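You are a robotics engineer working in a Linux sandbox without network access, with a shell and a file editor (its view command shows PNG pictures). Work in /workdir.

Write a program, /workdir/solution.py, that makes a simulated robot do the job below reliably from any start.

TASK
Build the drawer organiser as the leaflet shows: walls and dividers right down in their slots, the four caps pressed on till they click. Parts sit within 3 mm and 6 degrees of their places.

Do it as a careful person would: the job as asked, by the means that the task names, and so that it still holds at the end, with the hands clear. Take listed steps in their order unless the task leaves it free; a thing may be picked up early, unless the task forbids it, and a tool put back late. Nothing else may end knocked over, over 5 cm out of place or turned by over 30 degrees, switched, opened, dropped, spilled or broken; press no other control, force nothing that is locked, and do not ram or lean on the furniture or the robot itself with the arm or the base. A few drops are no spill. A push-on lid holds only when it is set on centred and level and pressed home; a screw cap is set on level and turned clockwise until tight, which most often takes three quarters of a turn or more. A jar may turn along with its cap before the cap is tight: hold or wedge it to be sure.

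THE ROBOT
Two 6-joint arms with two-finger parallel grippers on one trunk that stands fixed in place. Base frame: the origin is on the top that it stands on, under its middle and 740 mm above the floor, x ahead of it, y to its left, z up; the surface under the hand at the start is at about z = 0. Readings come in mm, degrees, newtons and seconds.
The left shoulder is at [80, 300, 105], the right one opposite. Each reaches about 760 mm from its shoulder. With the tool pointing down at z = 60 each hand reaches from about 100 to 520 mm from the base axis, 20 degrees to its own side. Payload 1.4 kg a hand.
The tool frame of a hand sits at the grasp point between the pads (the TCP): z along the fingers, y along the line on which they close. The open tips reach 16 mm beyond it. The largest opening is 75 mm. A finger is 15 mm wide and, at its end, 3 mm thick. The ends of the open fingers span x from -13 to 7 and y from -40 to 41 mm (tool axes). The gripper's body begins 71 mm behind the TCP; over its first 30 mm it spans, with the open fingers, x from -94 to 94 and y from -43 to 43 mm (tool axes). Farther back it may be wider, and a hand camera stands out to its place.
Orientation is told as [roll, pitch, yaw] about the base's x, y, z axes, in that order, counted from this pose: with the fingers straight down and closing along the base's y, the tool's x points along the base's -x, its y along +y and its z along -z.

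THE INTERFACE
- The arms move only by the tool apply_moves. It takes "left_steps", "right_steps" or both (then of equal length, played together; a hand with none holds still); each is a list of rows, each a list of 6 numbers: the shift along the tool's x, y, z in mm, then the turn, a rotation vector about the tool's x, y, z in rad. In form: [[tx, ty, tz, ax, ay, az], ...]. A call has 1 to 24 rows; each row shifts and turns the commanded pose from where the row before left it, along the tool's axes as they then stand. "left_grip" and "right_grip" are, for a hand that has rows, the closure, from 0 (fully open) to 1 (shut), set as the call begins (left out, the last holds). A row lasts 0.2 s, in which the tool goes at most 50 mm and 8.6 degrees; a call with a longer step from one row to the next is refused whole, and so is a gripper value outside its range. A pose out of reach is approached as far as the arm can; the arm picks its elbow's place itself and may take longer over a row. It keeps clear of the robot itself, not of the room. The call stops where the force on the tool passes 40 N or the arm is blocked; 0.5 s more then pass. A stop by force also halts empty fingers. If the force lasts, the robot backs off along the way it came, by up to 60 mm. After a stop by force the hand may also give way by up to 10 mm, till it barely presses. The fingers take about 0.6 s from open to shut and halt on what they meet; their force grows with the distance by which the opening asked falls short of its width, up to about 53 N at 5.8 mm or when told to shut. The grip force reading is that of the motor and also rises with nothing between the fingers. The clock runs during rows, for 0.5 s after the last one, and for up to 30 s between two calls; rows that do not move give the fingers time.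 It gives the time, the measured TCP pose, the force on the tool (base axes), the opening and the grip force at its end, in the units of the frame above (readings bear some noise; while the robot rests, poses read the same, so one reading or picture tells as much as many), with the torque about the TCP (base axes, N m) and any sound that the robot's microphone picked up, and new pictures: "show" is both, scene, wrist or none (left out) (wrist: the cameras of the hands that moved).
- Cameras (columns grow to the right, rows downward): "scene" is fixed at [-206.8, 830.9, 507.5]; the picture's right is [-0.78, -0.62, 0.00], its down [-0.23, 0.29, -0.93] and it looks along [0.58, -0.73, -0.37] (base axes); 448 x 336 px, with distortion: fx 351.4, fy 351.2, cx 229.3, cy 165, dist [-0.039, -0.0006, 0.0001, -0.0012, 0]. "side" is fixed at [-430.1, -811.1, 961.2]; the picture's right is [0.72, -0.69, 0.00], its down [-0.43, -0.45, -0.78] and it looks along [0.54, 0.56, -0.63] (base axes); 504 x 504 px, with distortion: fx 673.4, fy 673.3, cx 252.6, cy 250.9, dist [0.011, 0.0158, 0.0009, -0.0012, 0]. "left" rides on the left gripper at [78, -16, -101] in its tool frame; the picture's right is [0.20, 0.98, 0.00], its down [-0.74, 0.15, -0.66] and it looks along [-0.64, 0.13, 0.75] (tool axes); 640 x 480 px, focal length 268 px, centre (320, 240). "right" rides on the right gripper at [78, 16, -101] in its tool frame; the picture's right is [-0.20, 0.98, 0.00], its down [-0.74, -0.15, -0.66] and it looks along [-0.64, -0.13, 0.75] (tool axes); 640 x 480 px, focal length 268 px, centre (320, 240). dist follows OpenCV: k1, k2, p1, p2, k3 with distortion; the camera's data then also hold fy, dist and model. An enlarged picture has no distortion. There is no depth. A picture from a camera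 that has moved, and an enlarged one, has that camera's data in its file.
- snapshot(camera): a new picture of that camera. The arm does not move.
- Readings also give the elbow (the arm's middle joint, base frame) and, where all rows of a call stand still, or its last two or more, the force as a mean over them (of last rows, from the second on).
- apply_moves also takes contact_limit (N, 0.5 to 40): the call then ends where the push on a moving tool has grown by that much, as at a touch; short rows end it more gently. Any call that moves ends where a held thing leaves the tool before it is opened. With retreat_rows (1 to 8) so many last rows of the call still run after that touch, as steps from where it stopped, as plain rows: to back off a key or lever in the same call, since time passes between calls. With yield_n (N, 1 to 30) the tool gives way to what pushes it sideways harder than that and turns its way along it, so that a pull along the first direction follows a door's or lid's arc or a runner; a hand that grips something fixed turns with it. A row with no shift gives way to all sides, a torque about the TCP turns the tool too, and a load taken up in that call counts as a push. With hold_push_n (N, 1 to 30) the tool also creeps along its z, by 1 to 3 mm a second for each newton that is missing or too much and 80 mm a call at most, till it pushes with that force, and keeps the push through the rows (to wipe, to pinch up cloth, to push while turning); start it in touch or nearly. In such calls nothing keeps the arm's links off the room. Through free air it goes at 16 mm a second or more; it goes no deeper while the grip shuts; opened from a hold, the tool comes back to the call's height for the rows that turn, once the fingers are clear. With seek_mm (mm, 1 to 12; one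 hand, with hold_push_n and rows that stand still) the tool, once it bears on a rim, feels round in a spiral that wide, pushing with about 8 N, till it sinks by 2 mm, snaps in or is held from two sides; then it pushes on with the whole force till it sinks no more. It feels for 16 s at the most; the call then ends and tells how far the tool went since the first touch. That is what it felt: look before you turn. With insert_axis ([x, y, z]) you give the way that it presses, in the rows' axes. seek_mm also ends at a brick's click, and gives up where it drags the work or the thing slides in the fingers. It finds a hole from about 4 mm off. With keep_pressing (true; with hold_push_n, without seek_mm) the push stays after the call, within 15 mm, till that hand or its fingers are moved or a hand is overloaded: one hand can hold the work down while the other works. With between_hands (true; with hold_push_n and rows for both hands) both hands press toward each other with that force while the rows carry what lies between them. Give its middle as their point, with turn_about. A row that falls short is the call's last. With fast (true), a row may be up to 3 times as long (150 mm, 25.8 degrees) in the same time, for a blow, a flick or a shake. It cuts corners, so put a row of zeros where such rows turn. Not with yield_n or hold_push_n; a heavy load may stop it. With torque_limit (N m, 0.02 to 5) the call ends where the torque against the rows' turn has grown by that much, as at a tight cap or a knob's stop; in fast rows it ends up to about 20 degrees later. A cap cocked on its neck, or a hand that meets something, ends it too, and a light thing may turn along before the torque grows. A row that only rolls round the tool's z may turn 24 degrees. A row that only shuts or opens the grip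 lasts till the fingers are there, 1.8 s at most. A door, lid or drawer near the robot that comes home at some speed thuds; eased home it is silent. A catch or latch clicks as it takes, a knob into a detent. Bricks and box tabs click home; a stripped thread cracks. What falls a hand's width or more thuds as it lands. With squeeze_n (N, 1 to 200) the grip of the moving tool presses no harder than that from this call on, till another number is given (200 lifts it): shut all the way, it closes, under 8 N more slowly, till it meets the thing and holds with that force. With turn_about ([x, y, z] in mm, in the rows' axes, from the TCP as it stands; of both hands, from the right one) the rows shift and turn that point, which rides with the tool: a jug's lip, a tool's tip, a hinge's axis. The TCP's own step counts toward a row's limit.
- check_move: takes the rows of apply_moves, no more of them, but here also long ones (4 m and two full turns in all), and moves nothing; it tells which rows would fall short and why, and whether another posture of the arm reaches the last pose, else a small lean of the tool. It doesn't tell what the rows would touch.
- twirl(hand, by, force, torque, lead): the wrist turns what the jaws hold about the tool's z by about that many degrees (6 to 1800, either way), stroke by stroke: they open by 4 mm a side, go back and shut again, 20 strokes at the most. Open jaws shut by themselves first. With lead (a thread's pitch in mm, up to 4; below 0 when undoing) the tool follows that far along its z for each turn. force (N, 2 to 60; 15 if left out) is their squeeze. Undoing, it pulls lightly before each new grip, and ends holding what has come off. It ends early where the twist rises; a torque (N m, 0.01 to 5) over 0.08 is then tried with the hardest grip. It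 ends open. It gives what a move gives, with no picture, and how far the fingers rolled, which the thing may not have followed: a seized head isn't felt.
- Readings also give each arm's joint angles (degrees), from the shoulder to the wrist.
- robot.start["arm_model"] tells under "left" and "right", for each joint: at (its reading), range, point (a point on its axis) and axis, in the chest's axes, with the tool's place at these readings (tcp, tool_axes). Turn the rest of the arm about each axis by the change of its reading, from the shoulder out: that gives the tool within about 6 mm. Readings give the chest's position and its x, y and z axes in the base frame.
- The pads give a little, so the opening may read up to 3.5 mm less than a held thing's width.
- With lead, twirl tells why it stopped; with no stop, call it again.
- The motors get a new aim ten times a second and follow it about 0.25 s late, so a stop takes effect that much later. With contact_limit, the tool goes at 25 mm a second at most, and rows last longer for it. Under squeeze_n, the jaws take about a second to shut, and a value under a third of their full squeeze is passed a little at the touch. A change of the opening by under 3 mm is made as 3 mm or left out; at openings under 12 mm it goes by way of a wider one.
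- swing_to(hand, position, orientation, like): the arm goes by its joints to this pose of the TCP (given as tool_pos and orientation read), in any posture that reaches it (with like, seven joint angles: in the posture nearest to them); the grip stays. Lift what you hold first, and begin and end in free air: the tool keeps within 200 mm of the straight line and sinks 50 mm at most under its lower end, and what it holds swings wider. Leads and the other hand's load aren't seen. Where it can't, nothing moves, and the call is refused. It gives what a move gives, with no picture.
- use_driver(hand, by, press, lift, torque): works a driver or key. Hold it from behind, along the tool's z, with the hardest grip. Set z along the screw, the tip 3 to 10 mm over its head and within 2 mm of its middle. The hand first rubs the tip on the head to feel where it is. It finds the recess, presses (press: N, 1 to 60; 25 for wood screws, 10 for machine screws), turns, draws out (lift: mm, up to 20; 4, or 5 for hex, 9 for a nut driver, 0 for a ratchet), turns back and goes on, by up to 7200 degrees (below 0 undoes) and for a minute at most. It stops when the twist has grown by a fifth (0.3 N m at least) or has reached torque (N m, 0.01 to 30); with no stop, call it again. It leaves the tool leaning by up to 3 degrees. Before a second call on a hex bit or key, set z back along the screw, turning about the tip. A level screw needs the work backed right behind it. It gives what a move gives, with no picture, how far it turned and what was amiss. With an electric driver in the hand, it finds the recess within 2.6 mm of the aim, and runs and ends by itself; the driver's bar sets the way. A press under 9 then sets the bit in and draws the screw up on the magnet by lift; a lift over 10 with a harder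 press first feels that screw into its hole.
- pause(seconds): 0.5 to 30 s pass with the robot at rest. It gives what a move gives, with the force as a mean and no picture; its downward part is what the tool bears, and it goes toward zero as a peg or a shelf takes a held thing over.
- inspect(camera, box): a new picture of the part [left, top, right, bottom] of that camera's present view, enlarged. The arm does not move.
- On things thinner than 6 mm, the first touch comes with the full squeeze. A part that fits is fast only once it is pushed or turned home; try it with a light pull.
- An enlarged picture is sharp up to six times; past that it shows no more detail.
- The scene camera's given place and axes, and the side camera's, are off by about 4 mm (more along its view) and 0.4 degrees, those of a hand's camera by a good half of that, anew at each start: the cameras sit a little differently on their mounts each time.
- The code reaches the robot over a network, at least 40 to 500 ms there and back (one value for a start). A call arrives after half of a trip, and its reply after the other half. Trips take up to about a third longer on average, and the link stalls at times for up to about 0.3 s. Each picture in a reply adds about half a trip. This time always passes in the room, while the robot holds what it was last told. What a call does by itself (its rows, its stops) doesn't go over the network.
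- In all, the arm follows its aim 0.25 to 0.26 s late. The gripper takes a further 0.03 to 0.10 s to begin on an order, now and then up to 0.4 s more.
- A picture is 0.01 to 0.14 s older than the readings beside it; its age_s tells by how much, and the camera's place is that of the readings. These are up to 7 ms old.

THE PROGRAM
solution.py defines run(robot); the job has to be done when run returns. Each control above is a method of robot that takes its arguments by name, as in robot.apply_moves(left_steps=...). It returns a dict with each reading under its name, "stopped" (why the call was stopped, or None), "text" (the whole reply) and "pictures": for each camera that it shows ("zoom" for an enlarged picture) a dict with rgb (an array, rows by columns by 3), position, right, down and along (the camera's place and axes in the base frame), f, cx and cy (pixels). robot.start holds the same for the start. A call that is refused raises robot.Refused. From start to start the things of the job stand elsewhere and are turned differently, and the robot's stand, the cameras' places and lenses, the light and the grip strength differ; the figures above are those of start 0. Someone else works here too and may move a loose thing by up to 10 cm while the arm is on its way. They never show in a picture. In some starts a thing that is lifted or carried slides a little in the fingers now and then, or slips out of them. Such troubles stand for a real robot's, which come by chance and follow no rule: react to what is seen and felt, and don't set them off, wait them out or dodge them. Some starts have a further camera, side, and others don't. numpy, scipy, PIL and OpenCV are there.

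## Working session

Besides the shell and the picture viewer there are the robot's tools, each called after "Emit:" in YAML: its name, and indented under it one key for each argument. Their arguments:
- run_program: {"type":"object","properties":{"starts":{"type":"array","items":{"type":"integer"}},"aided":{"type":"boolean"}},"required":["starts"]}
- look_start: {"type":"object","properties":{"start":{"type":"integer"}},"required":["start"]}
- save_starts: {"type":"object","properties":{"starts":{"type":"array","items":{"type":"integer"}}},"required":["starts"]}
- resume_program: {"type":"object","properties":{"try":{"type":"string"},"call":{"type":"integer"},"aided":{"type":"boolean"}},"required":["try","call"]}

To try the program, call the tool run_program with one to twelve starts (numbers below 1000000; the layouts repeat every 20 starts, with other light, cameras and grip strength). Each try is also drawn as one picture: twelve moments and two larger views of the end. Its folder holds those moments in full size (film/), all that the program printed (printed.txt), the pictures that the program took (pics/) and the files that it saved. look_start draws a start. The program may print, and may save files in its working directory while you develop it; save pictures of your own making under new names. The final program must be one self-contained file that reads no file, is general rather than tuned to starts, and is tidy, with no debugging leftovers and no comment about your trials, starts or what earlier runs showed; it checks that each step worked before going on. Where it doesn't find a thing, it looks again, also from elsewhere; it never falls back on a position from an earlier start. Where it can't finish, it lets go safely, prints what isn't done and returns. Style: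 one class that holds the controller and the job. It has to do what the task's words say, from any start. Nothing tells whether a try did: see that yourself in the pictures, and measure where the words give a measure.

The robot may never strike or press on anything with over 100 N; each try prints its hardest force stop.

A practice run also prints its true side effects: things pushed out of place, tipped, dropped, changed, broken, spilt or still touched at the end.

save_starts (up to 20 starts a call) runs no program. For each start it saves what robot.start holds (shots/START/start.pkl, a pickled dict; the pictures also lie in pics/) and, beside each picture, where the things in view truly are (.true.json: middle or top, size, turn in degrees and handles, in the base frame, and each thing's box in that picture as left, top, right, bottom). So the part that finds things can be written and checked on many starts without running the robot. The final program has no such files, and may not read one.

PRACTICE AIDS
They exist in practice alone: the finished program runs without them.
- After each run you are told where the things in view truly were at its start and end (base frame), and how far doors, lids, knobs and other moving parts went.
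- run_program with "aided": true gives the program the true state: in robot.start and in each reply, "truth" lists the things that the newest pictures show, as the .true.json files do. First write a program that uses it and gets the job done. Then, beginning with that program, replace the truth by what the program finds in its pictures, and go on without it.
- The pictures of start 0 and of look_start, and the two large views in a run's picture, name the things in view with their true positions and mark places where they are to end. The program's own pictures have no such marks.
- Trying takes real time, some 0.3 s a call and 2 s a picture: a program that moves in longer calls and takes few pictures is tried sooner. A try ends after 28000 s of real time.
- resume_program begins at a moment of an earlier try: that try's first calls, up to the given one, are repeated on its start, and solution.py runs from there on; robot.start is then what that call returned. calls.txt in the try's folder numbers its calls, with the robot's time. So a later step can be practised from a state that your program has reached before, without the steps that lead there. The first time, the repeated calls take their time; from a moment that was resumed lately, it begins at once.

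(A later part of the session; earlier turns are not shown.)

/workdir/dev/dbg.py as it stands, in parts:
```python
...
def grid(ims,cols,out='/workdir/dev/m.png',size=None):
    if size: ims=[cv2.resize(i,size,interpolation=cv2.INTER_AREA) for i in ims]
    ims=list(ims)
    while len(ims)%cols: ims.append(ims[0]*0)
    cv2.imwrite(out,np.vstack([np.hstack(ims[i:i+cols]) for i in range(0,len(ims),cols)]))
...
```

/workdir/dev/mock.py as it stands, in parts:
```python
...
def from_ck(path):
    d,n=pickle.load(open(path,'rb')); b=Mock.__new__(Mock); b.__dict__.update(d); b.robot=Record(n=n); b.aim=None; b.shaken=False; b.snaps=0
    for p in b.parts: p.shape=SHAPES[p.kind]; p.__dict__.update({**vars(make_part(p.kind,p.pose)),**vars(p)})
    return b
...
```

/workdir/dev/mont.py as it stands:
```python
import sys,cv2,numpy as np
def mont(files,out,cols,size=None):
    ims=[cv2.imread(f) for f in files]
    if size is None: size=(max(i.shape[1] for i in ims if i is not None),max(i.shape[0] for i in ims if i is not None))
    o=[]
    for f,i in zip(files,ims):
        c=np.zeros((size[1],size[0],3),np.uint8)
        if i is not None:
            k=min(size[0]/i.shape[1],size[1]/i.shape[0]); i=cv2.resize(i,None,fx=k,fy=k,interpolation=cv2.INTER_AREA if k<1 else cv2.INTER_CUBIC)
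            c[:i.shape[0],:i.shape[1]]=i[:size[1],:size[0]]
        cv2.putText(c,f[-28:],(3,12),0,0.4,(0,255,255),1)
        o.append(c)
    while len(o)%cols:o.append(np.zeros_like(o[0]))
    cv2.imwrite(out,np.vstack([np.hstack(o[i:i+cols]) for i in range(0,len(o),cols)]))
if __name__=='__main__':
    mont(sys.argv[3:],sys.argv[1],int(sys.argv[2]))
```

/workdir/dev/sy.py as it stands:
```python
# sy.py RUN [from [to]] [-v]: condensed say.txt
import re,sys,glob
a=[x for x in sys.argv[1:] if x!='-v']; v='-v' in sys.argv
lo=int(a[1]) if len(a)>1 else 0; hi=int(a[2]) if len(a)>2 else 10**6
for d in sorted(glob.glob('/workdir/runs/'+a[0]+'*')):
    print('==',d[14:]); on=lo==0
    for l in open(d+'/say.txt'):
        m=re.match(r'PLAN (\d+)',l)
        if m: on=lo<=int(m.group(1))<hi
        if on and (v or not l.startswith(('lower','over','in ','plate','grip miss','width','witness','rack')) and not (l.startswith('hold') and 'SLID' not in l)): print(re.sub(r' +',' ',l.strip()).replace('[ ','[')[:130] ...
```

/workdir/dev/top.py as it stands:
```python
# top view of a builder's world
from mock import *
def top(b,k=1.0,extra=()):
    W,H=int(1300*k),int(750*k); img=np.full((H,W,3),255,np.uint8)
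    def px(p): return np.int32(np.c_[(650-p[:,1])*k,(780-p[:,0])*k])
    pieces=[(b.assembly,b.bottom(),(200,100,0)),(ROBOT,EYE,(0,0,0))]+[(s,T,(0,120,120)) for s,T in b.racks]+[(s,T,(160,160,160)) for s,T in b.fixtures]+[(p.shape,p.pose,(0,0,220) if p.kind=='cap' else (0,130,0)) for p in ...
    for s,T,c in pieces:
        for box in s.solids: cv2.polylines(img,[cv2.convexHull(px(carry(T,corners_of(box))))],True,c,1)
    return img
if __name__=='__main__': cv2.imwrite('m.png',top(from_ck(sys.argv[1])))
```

Emit:
run_program:
  starts: [122,124,125,126,133,138]
  aided: true

```text
start 122: the program ran to its end; ended at 1891 s after 804 calls; force stops 0; side effects: none; picture: runs/035_start122/film.png
truly, at the start (base frame, mm): organiser bottom middle [325.0, 47.0, 6.0], turned 91.0 degrees; corner post middle [405.0, 448.0, 41.0], turned -90.0 degrees; corner post middle [470.0, 234.0, 41.0], turned -148.0 degrees; corner post middle [369.0, 308.0, 38.0], turned -5.0 degrees; corner post middle [384.0, 166.0, 24.0], turned 30.0 degrees; long organiser wall middle [248.0, 355.0, 37.0], turned -90.0 degrees; short organiser wall middle [283.0, -167.0, 37.0], turned 4.0 degrees; long organiser wall middle [294.0, 355.0, 37.0], turned -90.0 degrees; short organiser wall middle [286.0, -214.0, 37.0], turned 4.0 degrees; long divider middle [338.0, 355.0, 37.0], turned -90.0 degrees; cross divider middle [289.0, -262.0, 37.0], turned 4.0 degrees; cross divider middle [293.0, -310.0, 37.0], turned 4.0 degrees; cross divider middle [296.0, -358.0, 37.0], turned 4.0 degrees; post cap middle [470.0, 448.0, 19.0], turned -90.0 degrees; post cap middle [446.0, 361.0, 17.0], turned 33.0 degrees; post cap middle [494.0, 306.0, 17.0], turned 55.0 degrees
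truly, at the end (base frame, mm): organiser bottom middle [325.0, 47.0, 6.0], turned 91.0 degrees; corner post middle [411.0, 172.0, 35.0], turned -179.0 degrees; corner post middle [416.0, -74.0, 35.0], turned 91.0 degrees; corner post middle [235.0, 168.0, 35.0], turned -89.0 degrees; corner post middle [240.0, -78.0, 35.0], turned 1.0 degrees; long organiser wall middle [414.0, 49.0, 40.0], turned 91.0 degrees; short organiser wall middle [329.0, -76.0, 40.0], turned 1.0 degrees; long organiser wall middle [238.0, 45.0, 40.0], turned 91.0 degrees; short organiser wall middle [323.0, 170.0, 40.0], turned 1.0 degrees; long divider middle [326.0, 46.0, 40.0], turned 91.0 degrees; cross divider middle [326.0, 30.0, 40.0], turned 1.0 degrees; cross divider middle [328.0, -23.0, 40.0], turned 1.0 degrees; cross divider middle [325.0, 92.0, 40.0], turned 1.0 degrees; post cap middle [416.0, -74.0, 68.0], turned 91.0 degrees; post cap middle [240.0, -78.0, 68.0], turned -179.0 degrees; post cap middle [235.0, 168.0, 68.0], turned 91.0 degrees
The organiser is built.
failed 2

start 124: the program crashed; ended at 1483 s after 659 calls; force stops 0; side effects: none; picture: runs/035_start124/film.png
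truly, at the start (base frame, mm): organiser bottom middle [371.0, -158.0, 6.0], turned -1.0 degrees; corner post middle [355.0, 248.0, 41.0], turned -90.0 degrees; corner post middle [355.0, 186.0, 41.0], turned -90.0 degrees; corner post middle [393.0, 7.0, 18.0], turned 29.0 degrees; corner post middle [319.0, 56.0, 37.0], turned 90.0 degrees; long organiser wall middle [198.0, 155.0, 37.0], turned -90.0 degrees; short organiser wall middle [239.0, -365.0, 37.0], turned 5.0 degrees; long organiser wall middle [244.0, 155.0, 37.0], turned -90.0 degrees; short organiser wall middle [243.0, -412.0, 37.0], turned 5.0 degrees; long divider middle [288.0, 155.0, 37.0], turned -90.0 degrees; cross divider middle [247.0, -460.0, 37.0], turned 5.0 degrees; cross divider middle [250.0, -508.0, 37.0], turned 5.0 degrees; cross divider middle [254.0, -556.0, 37.0], turned 5.0 degrees; post cap middle [451.0, 240.0, 18.0], turned 85.0 degrees; post cap middle [420.0, 186.0, 19.0], turned -90.0 degrees; post cap middle [383.0, 136.0, 18.0], turned 122.0 degrees
truly, at the end (base frame, mm): organiser bottom middle [371.0, -158.0, 6.0], turned -1.0 degrees; corner post middle [492.0, -248.0, 35.0], turned 89.0 degrees; corner post middle [496.0, -72.0, 35.0], turned 179.0 degrees; corner post middle [250.0, -67.0, 35.0], turned -92.0 degrees; corner post middle [246.0, -243.0, 35.0], turned -1.0 degrees; long organiser wall middle [373.0, -69.0, 40.0], turned 179.0 degrees; short organiser wall middle [494.0, -160.0, 40.0], turned -91.0 degrees; long organiser wall middle [369.0, -246.0, 40.0], turned 179.0 degrees; short organiser wall middle [248.0, -155.0, 40.0], turned 89.0 degrees; long divider middle [371.0, -158.0, 40.0], turned 179.0 degrees; cross divider middle [441.0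, -159.0, 40.0], turned -91.0 degrees; cross divider middle [387.0, -158.0, 40.0], turned 89.0 degrees; cross divider middle [325.0, -157.0, 40.0], turned 88.0 degrees; post cap middle [377.0, 16.0, 15.0], turned -41.0 degrees; post cap middle [420.0, 186.0, 19.0], turned -90.0 degrees; post cap middle [496.0, -72.0, 68.0], turned 89.0 degrees
failed 2
Traceback (most recent call last):
  File "solution.py", line 2271, in run
    try: b.run()
         ~~~~~^^
  File "solution.py", line 2203, in run
    self.build()
    ~~~~~~~~~~^^
  File "solution.py", line 2192, in build
    self.advance(kinds)
    ~~~~~~~~~~~~^^^^^^^
  File "solution.py", line 2110, in advance
    self.look_again(kind)
    ~~~~~~~~~~~~~~~^^^^^^
  File "solution.py", line 2084, in look_again
    self.find_lost(kind, self.look_round(5) + self.look_at(below, 130, count=4))
                         ~~~~~~~~~~~~~~~^^^
  File "solution.py", line 1454, in look_round
    and self.travel(hand, joints * MIRROR[hand] + self.random.uniform(-1, 1, 6) * jitter, 0)]
        ~~~~~~~~~~~^^^^^^^^^^^^^^^^^^^^^^^^^^^^^^^^^^^^^^^^^^^^^^^^^^^^^^^^^^^^^^^^^^^^^^^^^
  File "solution.py", line 1280, in travel
    path = self.route(hand, goal, opening or arm.opening) if np.isfinite(goal).all() else None
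           ~~~~~~~~~~^^^^^^^^^^^^^^^^^^^^^^^^^^^^^^^^^^^^
  File "solution.py", line 1263, in route
    path = path_through([start, *plan, goal])
  File "solution.py", line 1249, in path_through
    count = int(np.abs((b - a) * [1.6, 1.6, 1.3, 1, 1, .7]).max() / 1.5) + 1
            ~~~^^^^^^^^^^^^^^^^^^^^^^^^^^^^^^^^^^^^^^^^^^^^^^^^^^^^^^^^^
ValueError: cannot convert float NaN to integer

start 125: the program ran to its end; ended at 533 s after 215 calls; force stops 0; side effects: none; picture: runs/035_start125/film.png
truly, at the start (base frame, mm): organiser bottom middle [393.0, 20.0, 6.0], turned -176.0 degrees; corner post middle [405.0, 448.0, 41.0], turned -90.0 degrees; corner post middle [405.0, 386.0, 41.0], turned -90.0 degrees; corner post middle [443.0, 232.0, 41.0], turned 159.0 degrees; corner post middle [438.0, 280.0, 41.0], turned -21.0 degrees; long organiser wall middle [248.0, 355.0, 37.0], turned -90.0 degrees; short organiser wall middle [341.0, -155.0, 37.0], turned 4.0 degrees; long organiser wall middle [294.0, 355.0, 37.0], turned -90.0 degrees; short organiser wall middle [344.0, -203.0, 37.0], turned 4.0 degrees; long divider middle [340.0, 355.0, 37.0], turned -90.0 degrees; cross divider middle [347.0, -251.0, 37.0], turned 4.0 degrees; cross divider middle [351.0, -298.0, 37.0], turned 4.0 degrees; cross divider middle [354.0, -346.0, 37.0], turned 4.0 degrees; post cap middle [470.0, 448.0, 19.0], turned -90.0 degrees; post cap middle [501.0, 386.0, 18.0], turned 59.0 degrees; post cap middle [527.0, 277.0, 15.0], turned 97.0 degrees
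truly, at the end (base frame, mm): organiser bottom middle [393.0, 20.0, 6.0], turned -176.0 degrees; corner post middle [405.0, 448.0, 41.0], turned -90.0 degrees; corner post middle [405.0, 386.0, 41.0], turned -90.0 degrees; corner post middle [523.0, -59.0, 35.0], turned 94.0 degrees; corner post middle [438.0, 280.0, 41.0], turned -21.0 degrees; long organiser wall middle [248.0, 355.0, 37.0], turned -90.0 degrees; short organiser wall middle [341.0, -155.0, 37.0], turned 4.0 degrees; long organiser wall middle [294.0, 355.0, 37.0], turned -90.0 degrees; short organiser wall middle [344.0, -203.0, 37.0], turned 4.0 degrees; long divider middle [340.0, 355.0, 37.0], turned -90.0 degrees; cross divider middle [347.0, -251.0, 37.0], turned 4.0 degrees; cross divider middle [351.0, -298.0, 37.0], turned 4.0 degrees; cross divider middle [354.0, -346.0, 37.0], turned 4.0 degrees; post cap middle [470.0, 448.0, 19.0], turned -90.0 degrees; post cap middle [501.0, 386.0, 18.0], turned 59.0 degrees; post cap middle [527.0, 277.0, 15.0], turned 97.0 degrees
Stopped: the bottom was lost from sight
Not done: post, post, post, long wall, long wall, short wall, short wall, long divider, cross divider, cross divider, cross divider, cap, cap, cap, cap
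failed 0

start 126: the program ran to its end; ended at 1564 s after 611 calls; force stops 0; side effects: none; picture: runs/035_start126/film.png
truly, at the start (base frame, mm): organiser bottom middle [355.0, -167.0, 6.0], turned 3.0 degrees; corner post middle [405.0, 248.0, 41.0], turned -90.0 degrees; corner post middle [405.0, 186.0, 41.0], turned -90.0 degrees; corner post middle [365.0, 93.0, 21.0], turned 18.0 degrees; corner post middle [455.0, -7.0, 12.0], turned 60.0 degrees; long organiser wall middle [248.0, 155.0, 37.0], turned -90.0 degrees; short organiser wall middle [282.0, -345.0, 37.0], turned 10.0 degrees; long organiser wall middle [294.0, 155.0, 37.0], turned -90.0 degrees; short organiser wall middle [290.0, -392.0, 37.0], turned 10.0 degrees; long divider middle [340.0, 155.0, 37.0], turned -90.0 degrees; cross divider middle [298.0, -440.0, 37.0], turned 10.0 degrees; cross divider middle [307.0, -487.0, 37.0], turned 10.0 degrees; cross divider middle [315.0, -534.0, 37.0], turned 10.0 degrees; post cap middle [470.0, 248.0, 19.0], turned -90.0 degrees; post cap middle [433.0, 146.0, 17.0], turned -8.0 degrees; post cap middle [470.0, 124.0, 19.0], turned -90.0 degrees
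truly, at the end (base frame, mm): organiser bottom middle [355.0, -167.0, 6.0], turned 3.0 degrees; corner post middle [483.0, -249.0, 35.0], turned 93.0 degrees; corner post middle [474.0, -73.0, 35.0], turned -177.0 degrees; corner post middle [339.0, 61.0, 21.0], turned -8.0 degrees; corner post middle [237.0, -261.0, 35.0], turned 3.0 degrees; long organiser wall middle [228.0, 144.0, 37.0], turned -98.0 degrees; short organiser wall middle [282.0, -345.0, 37.0], turned 10.0 degrees; long organiser wall middle [273.0, 137.0, 37.0], turned -98.0 degrees; short organiser wall middle [290.0, -392.0, 37.0], turned 10.0 degrees; long divider middle [318.0, 131.0, 37.0], turned -98.0 degrees; cross divider middle [298.0, -440.0, 37.0], turned 10.0 degrees; cross divider middle [307.0, -487.0, 37.0], turned 10.0 degrees; cross divider middle [315.0, -534.0, 37.0], turned 10.0 degrees; post cap middle [460.0, 205.0, 19.0], turned -98.0 degrees; post cap middle [409.0, 109.0, 17.0], turned -16.0 degrees; post cap middle [443.0, 82.0, 19.0], turned -98.0 degrees
Stopped: no progress after many tries
Not done: post, long wall, long wall, short wall, short wall, long divider, cross divider, cross divider, cross divider, cap, cap, cap, cap
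failed 0

start 133: the program ran to its end; ended at 2303 s after 873 calls; force stops 0; side effects: none; picture: runs/035_start133/film.png
truly, at the start (base frame, mm): organiser bottom middle [400.0, 18.0, 6.0], turned 10.0 degrees; corner post middle [361.0, 406.0, 41.0], turned -95.0 degrees; corner post middle [355.0, 344.0, 41.0], turned -95.0 degrees; corner post middle [350.0, 282.0, 41.0], turned -95.0 degrees; corner post middle [368.0, 231.0, 41.0], turned -120.0 degrees; long organiser wall middle [196.0, 327.0, 37.0], turned -95.0 degrees; short organiser wall middle [293.0, -213.0, 37.0], turned 0.0 degrees; long organiser wall middle [242.0, 323.0, 37.0], turned -95.0 degrees; short organiser wall middle [294.0, -261.0, 37.0], turned 0.0 degrees; long divider middle [288.0, 319.0, 37.0], turned -95.0 degrees; cross divider middle [294.0, -309.0, 37.0], turned 0.0 degrees; cross divider middle [294.0, -357.0, 37.0], turned 0.0 degrees; cross divider middle [294.0, -405.0, 37.0], turned 0.0 degrees; post cap middle [401.0, 404.0, 18.0], turned 66.0 degrees; post cap middle [420.0, 338.0, 19.0], turned -95.0 degrees; post cap middle [414.0, 277.0, 19.0], turned -95.0 degrees
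truly, at the end (base frame, mm): organiser bottom middle [416.0, -28.0, 6.0], turned 20.0 degrees; corner post middle [331.0, -12.0, 24.0], turned 175.0 degrees; corner post middle [306.0, 62.0, 12.0], turned 124.0 degrees; corner post middle [545.0, 127.0, 12.0], turned 142.0 degrees; corner post middle [561.0, -68.0, 35.0], turned 110.0 degrees; long organiser wall middle [196.0, 327.0, 37.0], turned -95.0 degrees; short organiser wall middle [293.0, -213.0, 37.0], turned 0.0 degrees; long organiser wall middle [242.0, 323.0, 37.0], turned -95.0 degrees; short organiser wall middle [294.0, -261.0, 37.0], turned 0.0 degrees; long divider middle [287.0, 319.0, 37.0], turned -95.0 degrees; cross divider middle [294.0, -309.0, 37.0], turned 0.0 degrees; cross divider middle [294.0, -357.0, 37.0], turned 0.0 degrees; cross divider middle [294.0, -405.0, 37.0], turned 0.0 degrees; post cap middle [400.0, 404.0, 18.0], turned 66.0 degrees; post cap middle [420.0, 338.0, 19.0], turned -95.0 degrees; post cap middle [414.0, 277.0, 19.0], turned -95.0 degrees
Stopped: no progress after many tries
Not done: post, long wall, long wall, short wall, short wall, long divider, cross divider, cross divider, cross divider, cap, cap, cap, cap
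failed 1

start 138: the program ran to its end; ended at 1574 s after 707 calls; force stops 1, the hardest at 42 N; side effects: none; picture: runs/035_start138/film.png
truly, at the start (base frame, mm): organiser bottom middle [443.0, -26.0, 6.0], turned -179.0 degrees; corner post middle [443.0, 407.0, 41.0], turned -141.0 degrees; corner post middle [514.0, 143.0, 32.0], turned 84.0 degrees; corner post middle [452.0, 153.0, 12.0], turned 91.0 degrees; corner post middle [379.0, 217.0, 41.0], turned 92.0 degrees; long organiser wall middle [248.0, 305.0, 37.0], turned -90.0 degrees; short organiser wall middle [361.0, -200.0, 37.0], turned -8.0 degrees; long organiser wall middle [294.0, 305.0, 37.0], turned -90.0 degrees; short organiser wall middle [355.0, -247.0, 37.0], turned -8.0 degrees; long divider middle [340.0, 305.0, 37.0], turned -90.0 degrees; cross divider middle [348.0, -295.0, 37.0], turned -8.0 degrees; cross divider middle [342.0, -342.0, 37.0], turned -8.0 degrees; cross divider middle [335.0, -390.0, 37.0], turned -8.0 degrees; post cap middle [493.0, 408.0, 17.0], turned -2.0 degrees; post cap middle [446.0, 341.0, 17.0], turned 12.0 degrees; post cap middle [521.0, 299.0, 14.0], turned -93.0 degrees
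truly, at the end (base frame, mm): organiser bottom middle [470.0, 37.0, 6.0], turned 168.0 degrees; corner post middle [367.0, 148.0, 35.0], turned -102.0 degrees; corner post middle [609.0, 98.0, 35.0], turned 168.0 degrees; corner post middle [332.0, -25.0, 35.0], turned -12.0 degrees; corner post middle [573.0, -74.0, 35.0], turned 78.0 degrees; long organiser wall middle [487.0, 123.0, 40.0], turned 168.0 degrees; short organiser wall middle [350.0, 61.0, 40.0], turned 78.0 degrees; long organiser wall middle [452.0, -50.0, 40.0], turned 168.0 degrees; short organiser wall middle [299.0, -106.0, 37.0], turned -12.0 degrees; long divider middle [340.0, 307.0, 37.0], turned -90.0 degrees; cross divider middle [307.0, -156.0, 37.0], turned -12.0 degrees; cross divider middle [293.0, -204.0, 37.0], turned -12.0 degrees; cross divider middle [283.0, -250.0, 37.0], turned -12.0 degrees; post cap middle [493.0, 411.0, 17.0], turned -2.0 degrees; post cap middle [446.0, 344.0, 17.0], turned 12.0 degrees; post cap middle [521.0, 299.0, 14.0], turned -93.0 degrees
Stopped: no progress after many tries
Not done: short wall, long divider, cross divider, cross divider, cross divider, cap, cap, cap, cap
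failed 0
```

```bash
cd /workdir/dev; pkill -f mon.sh; awk 'NR%6==1' mon.txt | head -30; tail -1 mon.txt; grep -h 'checkpoint end' ../runs/035*/say.txt; python3 sy.py 035_start125
```

```text
checkpoint end 804 t37 cpu84
checkpoint end 659 t28 cpu95
checkpoint end 215 t7 cpu28
checkpoint end 611 t23 cpu189
checkpoint end 873 t42 cpu233
checkpoint end 707 t28 cpu154
== 035_start125
examine post [443.6 237.1 42. ] q 0.78 mg 80.91 col 0.85 tilt 0.32
examine post [438.4 285. 42.3] q 0.87 mg 85.24 col 0.81 tilt 0.43
examine post [404.6 391.7 43.3] q 0.90 mg 73.74 col 0.77 tilt 0.72
examine post [404.1 453.2 44.1] q 0.89 mg 54.64 col 0.78 tilt 1.05
examine cap [500.6 391.9 20.3] q 0.89 mg 126.01 col 0.89 tilt 3.00
examine cap [495. 211.4 9.8] q 0.76 mg 88.19 col 0.89 tilt 42.22
examine cap [527.6 282.7 16.2] q 0.62 mg 93.58 col 0.84 tilt 119.78
examine cap [302.6 -159.5 19.5] q 0.15 mg 0.74 col 0.31 tilt 90.65
examine cap [367.7 -149.1 27.3] q 0.24 mg 21.15 col 0.31 tilt 21.76
examine cap [279.9 -155.1 18.3] q 0.25 mg 2.28 col 0.31 tilt 81.35
examine cap [469.3 453.8 21.4] q 0.79 mg 119.67 col 0.90 tilt 2.29
direction [6. 6.5]
checkpoint postpost 163 t5 cpu26
PLAN 163 post loose [444. 237. 19.] -> [-123. 88.] left put 3.27 t5 cpu26
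sight post left q 0.88 231 [-0.3 -1.6 0.1 0.3 0.1 1. ]
PLAN 173 post held [443. 236. 19.] -> [-123. 88.] left put 1.87 t5 cpu26
NO PLATE right 0.00 472
NO PLATE right 0.00 443
checkpoint end 215 t7 cpu28awk: fatal: cannot open file `mon.txt' for reading: No such file or directory
tail: cannot open 'mon.txt' for reading: No such file or directory
```

```bash
cd /workdir/dev; ls ../runs/035_start125 | head -60; cat ../runs/035_start125/say.txt | tail -22 | cut -c1-200; python3 mont.py m.png 2 ../runs/035_start125/o*plate.jpg
```

```text
calls.txt
ck_end.pkl
ck_postpost.pkl
film
film.png
log.txt
o0094_examine.jpg
o0101_examine.jpg
o0107_examine.jpg
o0113_examine.jpg
o0120_examine.jpg
o0127_examine.jpg
o0134_examine.jpg
o0141_examine.jpg
o0148_examine.jpg
o0154_examine.jpg
o0163_examine.jpg
o0166_sight.jpg
o0177_plate.jpg
o0178_plate.jpg
o0180_hold.jpg
o0201_plate.jpg
o0202_plate.jpg
o0204_hold.jpg
o0212_noplate.jpg
o0214_noplate.jpg
pics
printed.txt
say.txt
solution.py
v0094_examine.pkl
v0101_examine.pkl
v0107_examine.pkl
v0113_examine.pkl
v0120_examine.pkl
v0127_examine.pkl
v0134_examine.pkl
v0141_examine.pkl
v0148_examine.pkl
v0154_examine.pkl
v0163_examine.pkl
v0166_sight.pkl
v0180_hold.pkl
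v0204_hold.pkl
sight post left q 0.88 231 [-0.3 -1.6  0.1  0.3  0.1  1. ]
grip miss [ 0.8  0.3 -0.5]
width 23.10
PLAN 173 post held [443. 236.  19.] -> [-123.   88.] left put 1.87 t5 cpu26
witness [1.1] [  -2.1 -252.8  174.5]
plate right 0.80 227 1 [-0.3 -0.7  0.2]
plate left 0.94 122 1 [ 0.5 -0.4 -0.1]
hold 2 0.78 0.79 252 mv 0.13  [-1.1  0.1  0.9 -0.   0.3 -0.3]
over [ 0.3  0.7 11.7]
in 187 [-5.4 -4.9  8.9]
over [-1.8 -3.4 15.4]
in 194 [-3.1 -5.2  8.9]
witness [2.5] [  41.2 -358.3  267. ]
plate right 0.84 331 1 [-0.1 -0.  -0.4]
plate left 0.95 139 1 [0.  0.1 0.3]
hold 2 0.87 0.87 271 mv 0.01  [ 0.2 -0.  -0.2 -0.1  0.  -0. ]
over [-0.2 -0.3 11.2]
in 207 [-0.6 -0.4  0.6]
lower 207 [-0.6 -0.4  0.6] 0
NO PLATE right 0.00 472
NO PLATE right 0.00 443
checkpoint end 215 t7 cpu28
```

View /workdir/dev/m.png

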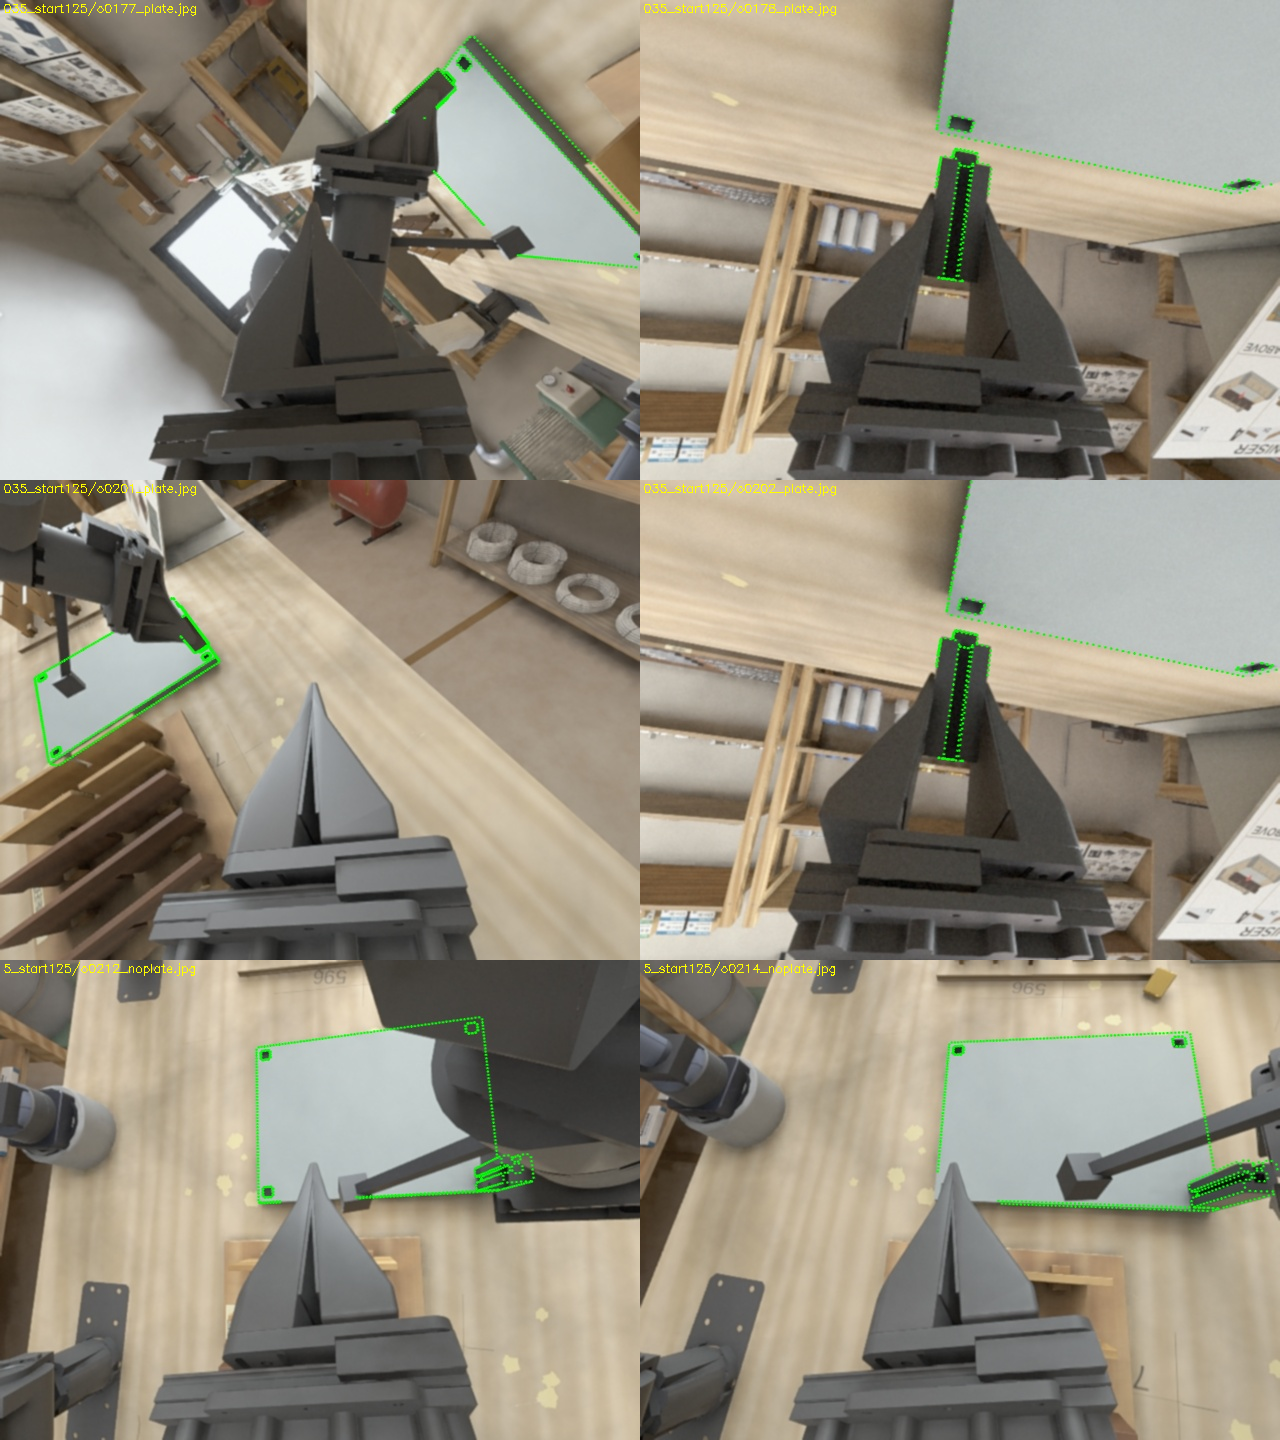

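```bash
cd /workdir/dev; python3 sy.py 035_start126 | grep -v '^sight' | cut -c1-120 | head -90; tail -3 ../runs/035_start125/log.txt | cut -c1-220;  sed -n '208,210p' ../runs/035_start125/log.txt | cut -c1-220
```

```text
== 035_start126
examine post [459.1 -8.2 11.8] q 0.86 mg 41.90 col 0.84 tilt 89.71
examine post [369.1 92. 21.5] q 0.80 mg 27.88 col 0.87 tilt 90.22
examine post [409.4 185.2 42.6] q 0.89 mg 71.54 col 0.74 tilt 0.40
examine post [369.1 91.5 21.7] q 0.83 mg 25.56 col 0.76 tilt 89.62
examine post [410.1 246.8 43.4] q 0.88 mg 55.03 col 0.78 tilt 0.11
examine cap [532.1 42.8 16.6] q 0.71 mg 107.93 col 0.87 tilt 123.74
examine cap [436.9 144.8 19.7] q 0.57 mg 87.65 col 0.83 tilt 36.14
examine cap [474.2 122.8 19.5] q 0.74 mg 121.95 col 0.89 tilt 1.32
examine cap [474.8 247.5 19.9] q 0.78 mg 121.53 col 0.86 tilt 0.98
direction [5.5 22.4]
checkpoint postpost 152 t5 cpu24
PLAN 152 post loose [409. 185. 20.] -> [-123. -88.] left put 3.11 t5 cpu26
PLAN 159 post held [410. 185. 19.] -> [-123. -88.] left put 1.91 t5 cpu26
PLAN 175 post loose [410. 247. 20.] -> [-123. 88.] left set down 6.52 t6 cpu32
PLAN 184 post held [410. 247. 20.] -> [-123. 88.] left set down 6.04 t6 cpu34
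PLAN 197 post loose [260. -43. 9.] -> [-123. 88.] right put 1.49 t6 cpu38
PLAN 208 post held [261. -43. 9.] -> [-123. 88.] right put 0.94 t7 cpu38
PLAN 226 post loose [437. -2. 12.] -> [123. 88.] left hand over 11.27 t7 cpu41
PLAN 237 post held [437. -1. 11.] -> [123. 88.] left hand over 10.08 t8 cpu44
PLAN 257 post held [332. 19. 146.] -> [123. 88.] right put 0.86 t9 cpu44
examine post [368.9 92.7 21.2] q 0.78 mg 27.99 col 0.88 tilt 89.99
tip left 11.22 1.78
NUDGE post [-16.1 -57.9 0. ]
examine post [342.4 60.2 21.2] q 0.67 mg 2.15 col 0.91 tilt 89.94
examine post [347.1 52. 32.8] q 0.29 mg 8.32 col 0.46 tilt 63.75
examine post [342.4 60.3 21.5] q 0.58 mg 21.00 col 0.66 tilt 90.21
examine post [342.6 61. 21.2] q 0.58 mg 8.44 col 0.67 tilt 90.23
examine post [345.4 59.9 34.5] q 0.20 mg 0.29 col 0.49 tilt 65.40
examine post [342.3 60.5 21.2] q 0.72 mg 34.53 col 0.92 tilt 90.27
examine post [342.5 60.4 21.2] q 0.59 mg 29.88 col 0.74 tilt 90.06
examine post [342.4 60.1 21.1] q 0.72 mg 21.97 col 0.68 tilt 90.14
examine post [342.1 60.5 21.3] q 0.77 mg 43.60 col 0.89 tilt 90.30
examine post [342.4 60.8 21.5] q 0.73 mg 41.74 col 0.91 tilt 90.15
examine post [342.1 60.1 20.9] q 0.62 mg 37.69 col 0.69 tilt 90.32
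examine post [342.3 60.2 20.9] q 0.75 mg 26.36 col 0.94 tilt 90.16
examine post [342. 59.9 21.4] q 0.58 mg 33.63 col 0.74 tilt 89.17
examine post [342. 60.1 21.9] q 0.57 mg 0.45 col 0.63 tilt 88.47
examine post [342.3 60.2 21. ] q 0.71 mg 28.14 col 0.90 tilt 90.25
examine post [342.6 60.4 21.1] q 0.72 mg 57.21 col 0.88 tilt 89.93
examine post [341.8 61. 21.2] q 0.69 mg 41.62 col 0.89 tilt 91.16
examine post [342.1 61.1 21.2] q 0.62 mg 24.69 col 0.74 tilt 89.85
examine post [342.1 60.3 21. ] q 0.63 mg 29.02 col 0.77 tilt 90.35
examine post [342.2 60.6 21.4] q 0.60 mg 3.73 col 0.69 tilt 90.24
examine post [342.8 60.3 20.9] q 0.58 mg 36.75 col 0.75 tilt 89.99
examine post [341.6 62.2 22.8] q 0.38 mg 3.78 col 0.39 tilt 96.52
examine post [342.5 60.6 21.9] q 0.63 mg 30.80 col 0.69 tilt 90.12
examine post [342.4 60.3 21.3] q 0.62 mg 26.02 col 0.56 tilt 90.37
examine post [342.4 60.6 21.5] q 0.72 mg 35.01 col 0.85 tilt 89.61
examine post [343.7 59.3 21.4] q 0.41 mg 11.83 col 0.47 tilt 93.32
examine post [351.9 65.3 22.9] q 0.19 mg 4.02 col 0.59 tilt 30.79
examine post [342.6 61. 21.6] q 0.69 mg 25.96 col 0.83 tilt 89.93
examine post [342.3 60.6 21.3] q 0.60 mg 32.38 col 0.71 tilt 90.34
examine post [342.3 60.5 20.7] q 0.62 mg 25.34 col 0.84 tilt 90.08
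examine post [342.4 60.6 22. ] q 0.58 mg 0.11 col 0.69 tilt 90.43
examine post [342.6 60.2 20.9] q 0.74 mg 44.55 col 0.91 tilt 89.79
examine post [342.5 60.8 21.4] q 0.73 mg 27.16 col 0.92 tilt 91.23
examine post [342.3 61. 21.4] q 0.73 mg 40.42 col 0.93 tilt 90.22
examine post [342.6 60.9 21.5] q 0.65 mg 38.56 col 0.66 tilt 90.17
examine post [341.9 59.9 21. ] q 0.60 mg 17.51 col 0.71 tilt 90.13
examine post [342.3 60.3 21.1] q 0.63 mg 26.28 col 0.78 tilt 89.99
examine post [342.1 60.1 21.3] q 0.62 mg 1.61 col 0.76 tilt 90.16
examine post [342.5 60.4 21.3] q 0.75 mg 44.59 col 0.91 tilt 89.93
examine post [342.7 60.6 21.4] q 0.70 mg 29.23 col 0.79 tilt 90.13
examine post [342.3 60.3 21.4] q 0.55 mg 22.88 col 0.68 tilt 90.05
examine post [342.6 61.3 21.1] q 0.66 mg 14.87 col 0.68 tilt 92.29
examine post [342.5 60.5 21.2] q 0.58 mg 25.76 col 0.68 tilt 90.01
checkpoint end 611 t23 cpu189
213 apply_moves right rows 10 pos [314.8, -120.8, 163.4] F [1.2, 0.2, 1.2] M [-0.02, 0.04, 0.01] w 0.0 J [4.2, 11.4, 0.0, 109.2, 73.2, 34.9, 70.6] right joints allow a turn about the tool's z of: [40.0, -200.0]
214 snapshot  taken
215 apply_moves right rows 21 pos [188.4, -480.2, 215.2] F [-0.7, 0.2, -1.0] M [0.01, -0.02, -0.03] w 0.0 J [-55.0, -24.6, 0.0, 104.8, 70.3, 89.4, 0.3] right joints allow a turn about the tool's z of: [130.0, -130.0]
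208 apply_moves left rows 1 pos [516.1, -62.1, 47.0] F [-2.5, 2.1, -0.6] M [-0.08, 0.0, 0.02] w 23.1 J [43.5, 55.8, 0.0, 45.0, 49.6, 118.3, 45.4] left joints allow a turn about the tool's z of: [170.0, -70.0]
209 apply_moves left rows 3 pos [517.1, -63.0, 48.6] F [0.0, 1.9, 0.3] M [-0.01, 0.0, -0.02] w 36.1 J [43.5, 56.0, 0.0, 44.3, 49.7, 118.3, 45.4] left joints allow a turn about the tool's z of: [170.0, -70.0]
210 apply_moves left rows 7 pos [518.7, -65.7, 91.7] F [5.0, -4.6, 0.9] M [0.03, 0.1, -0.03] w 36.1 J [43.6, 60.0, 0.0, 27.0, 62.1, 118.3, 45.4] left joints allow a turn about the tool's z of: [0.0, -70.0]
```

View /workdir/runs/035_start126/film.png

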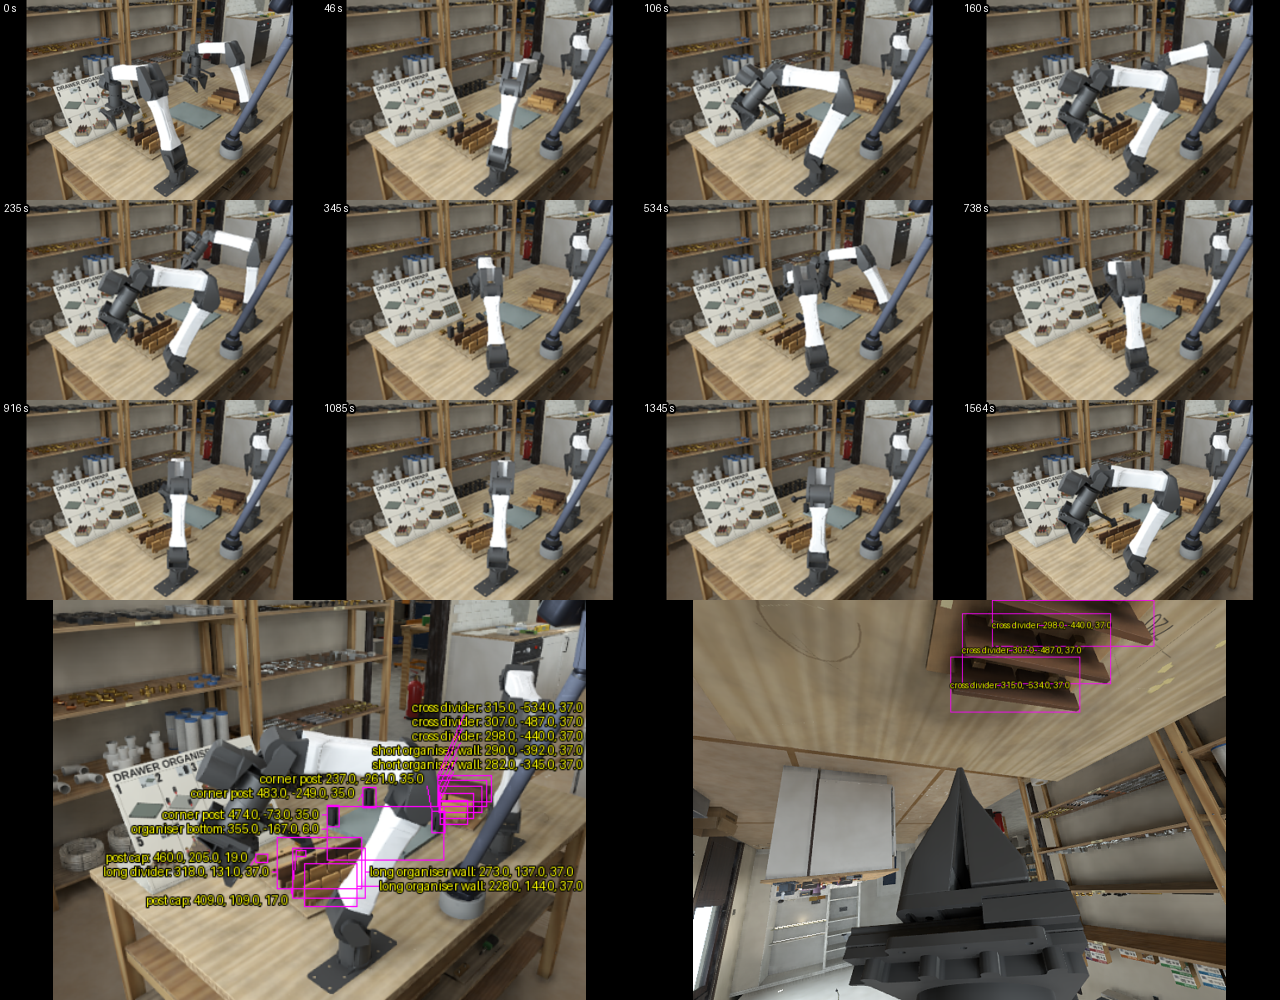

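```bash
cd /workdir/dev; export OMP_NUM_THREADS=1 OPENBLAS_NUM_THREADS=1; cat > t.py <<'E'
from top import *
ims=[top(from_ck('../runs/035_start%d/ck_postpost.pkl'%s),.62) for s in (122,124,125,126,133,138)]
for i,s in zip(ims,(122,124,125,126,133,138)): cv2.putText(i,str(s),(700,30),0,1,(0,0,0),2)
grid(ims,2)
E
python3 t.py; f=$(ls ../runs/035_start126/o0*examine.jpg | sed -n '2p;10p'); echo $f; python3 -c "
import cv2,sys,numpy as np
cv2.imwrite('m2.png',np.vstack([cv2.resize(cv2.imread(f),None,fx=.7,fy=.7) for f in sys.argv[1:]]))" $f
```

```text
../runs/035_start126/o0105_examine.jpg ../runs/035_start126/o0279_examine.jpg
```

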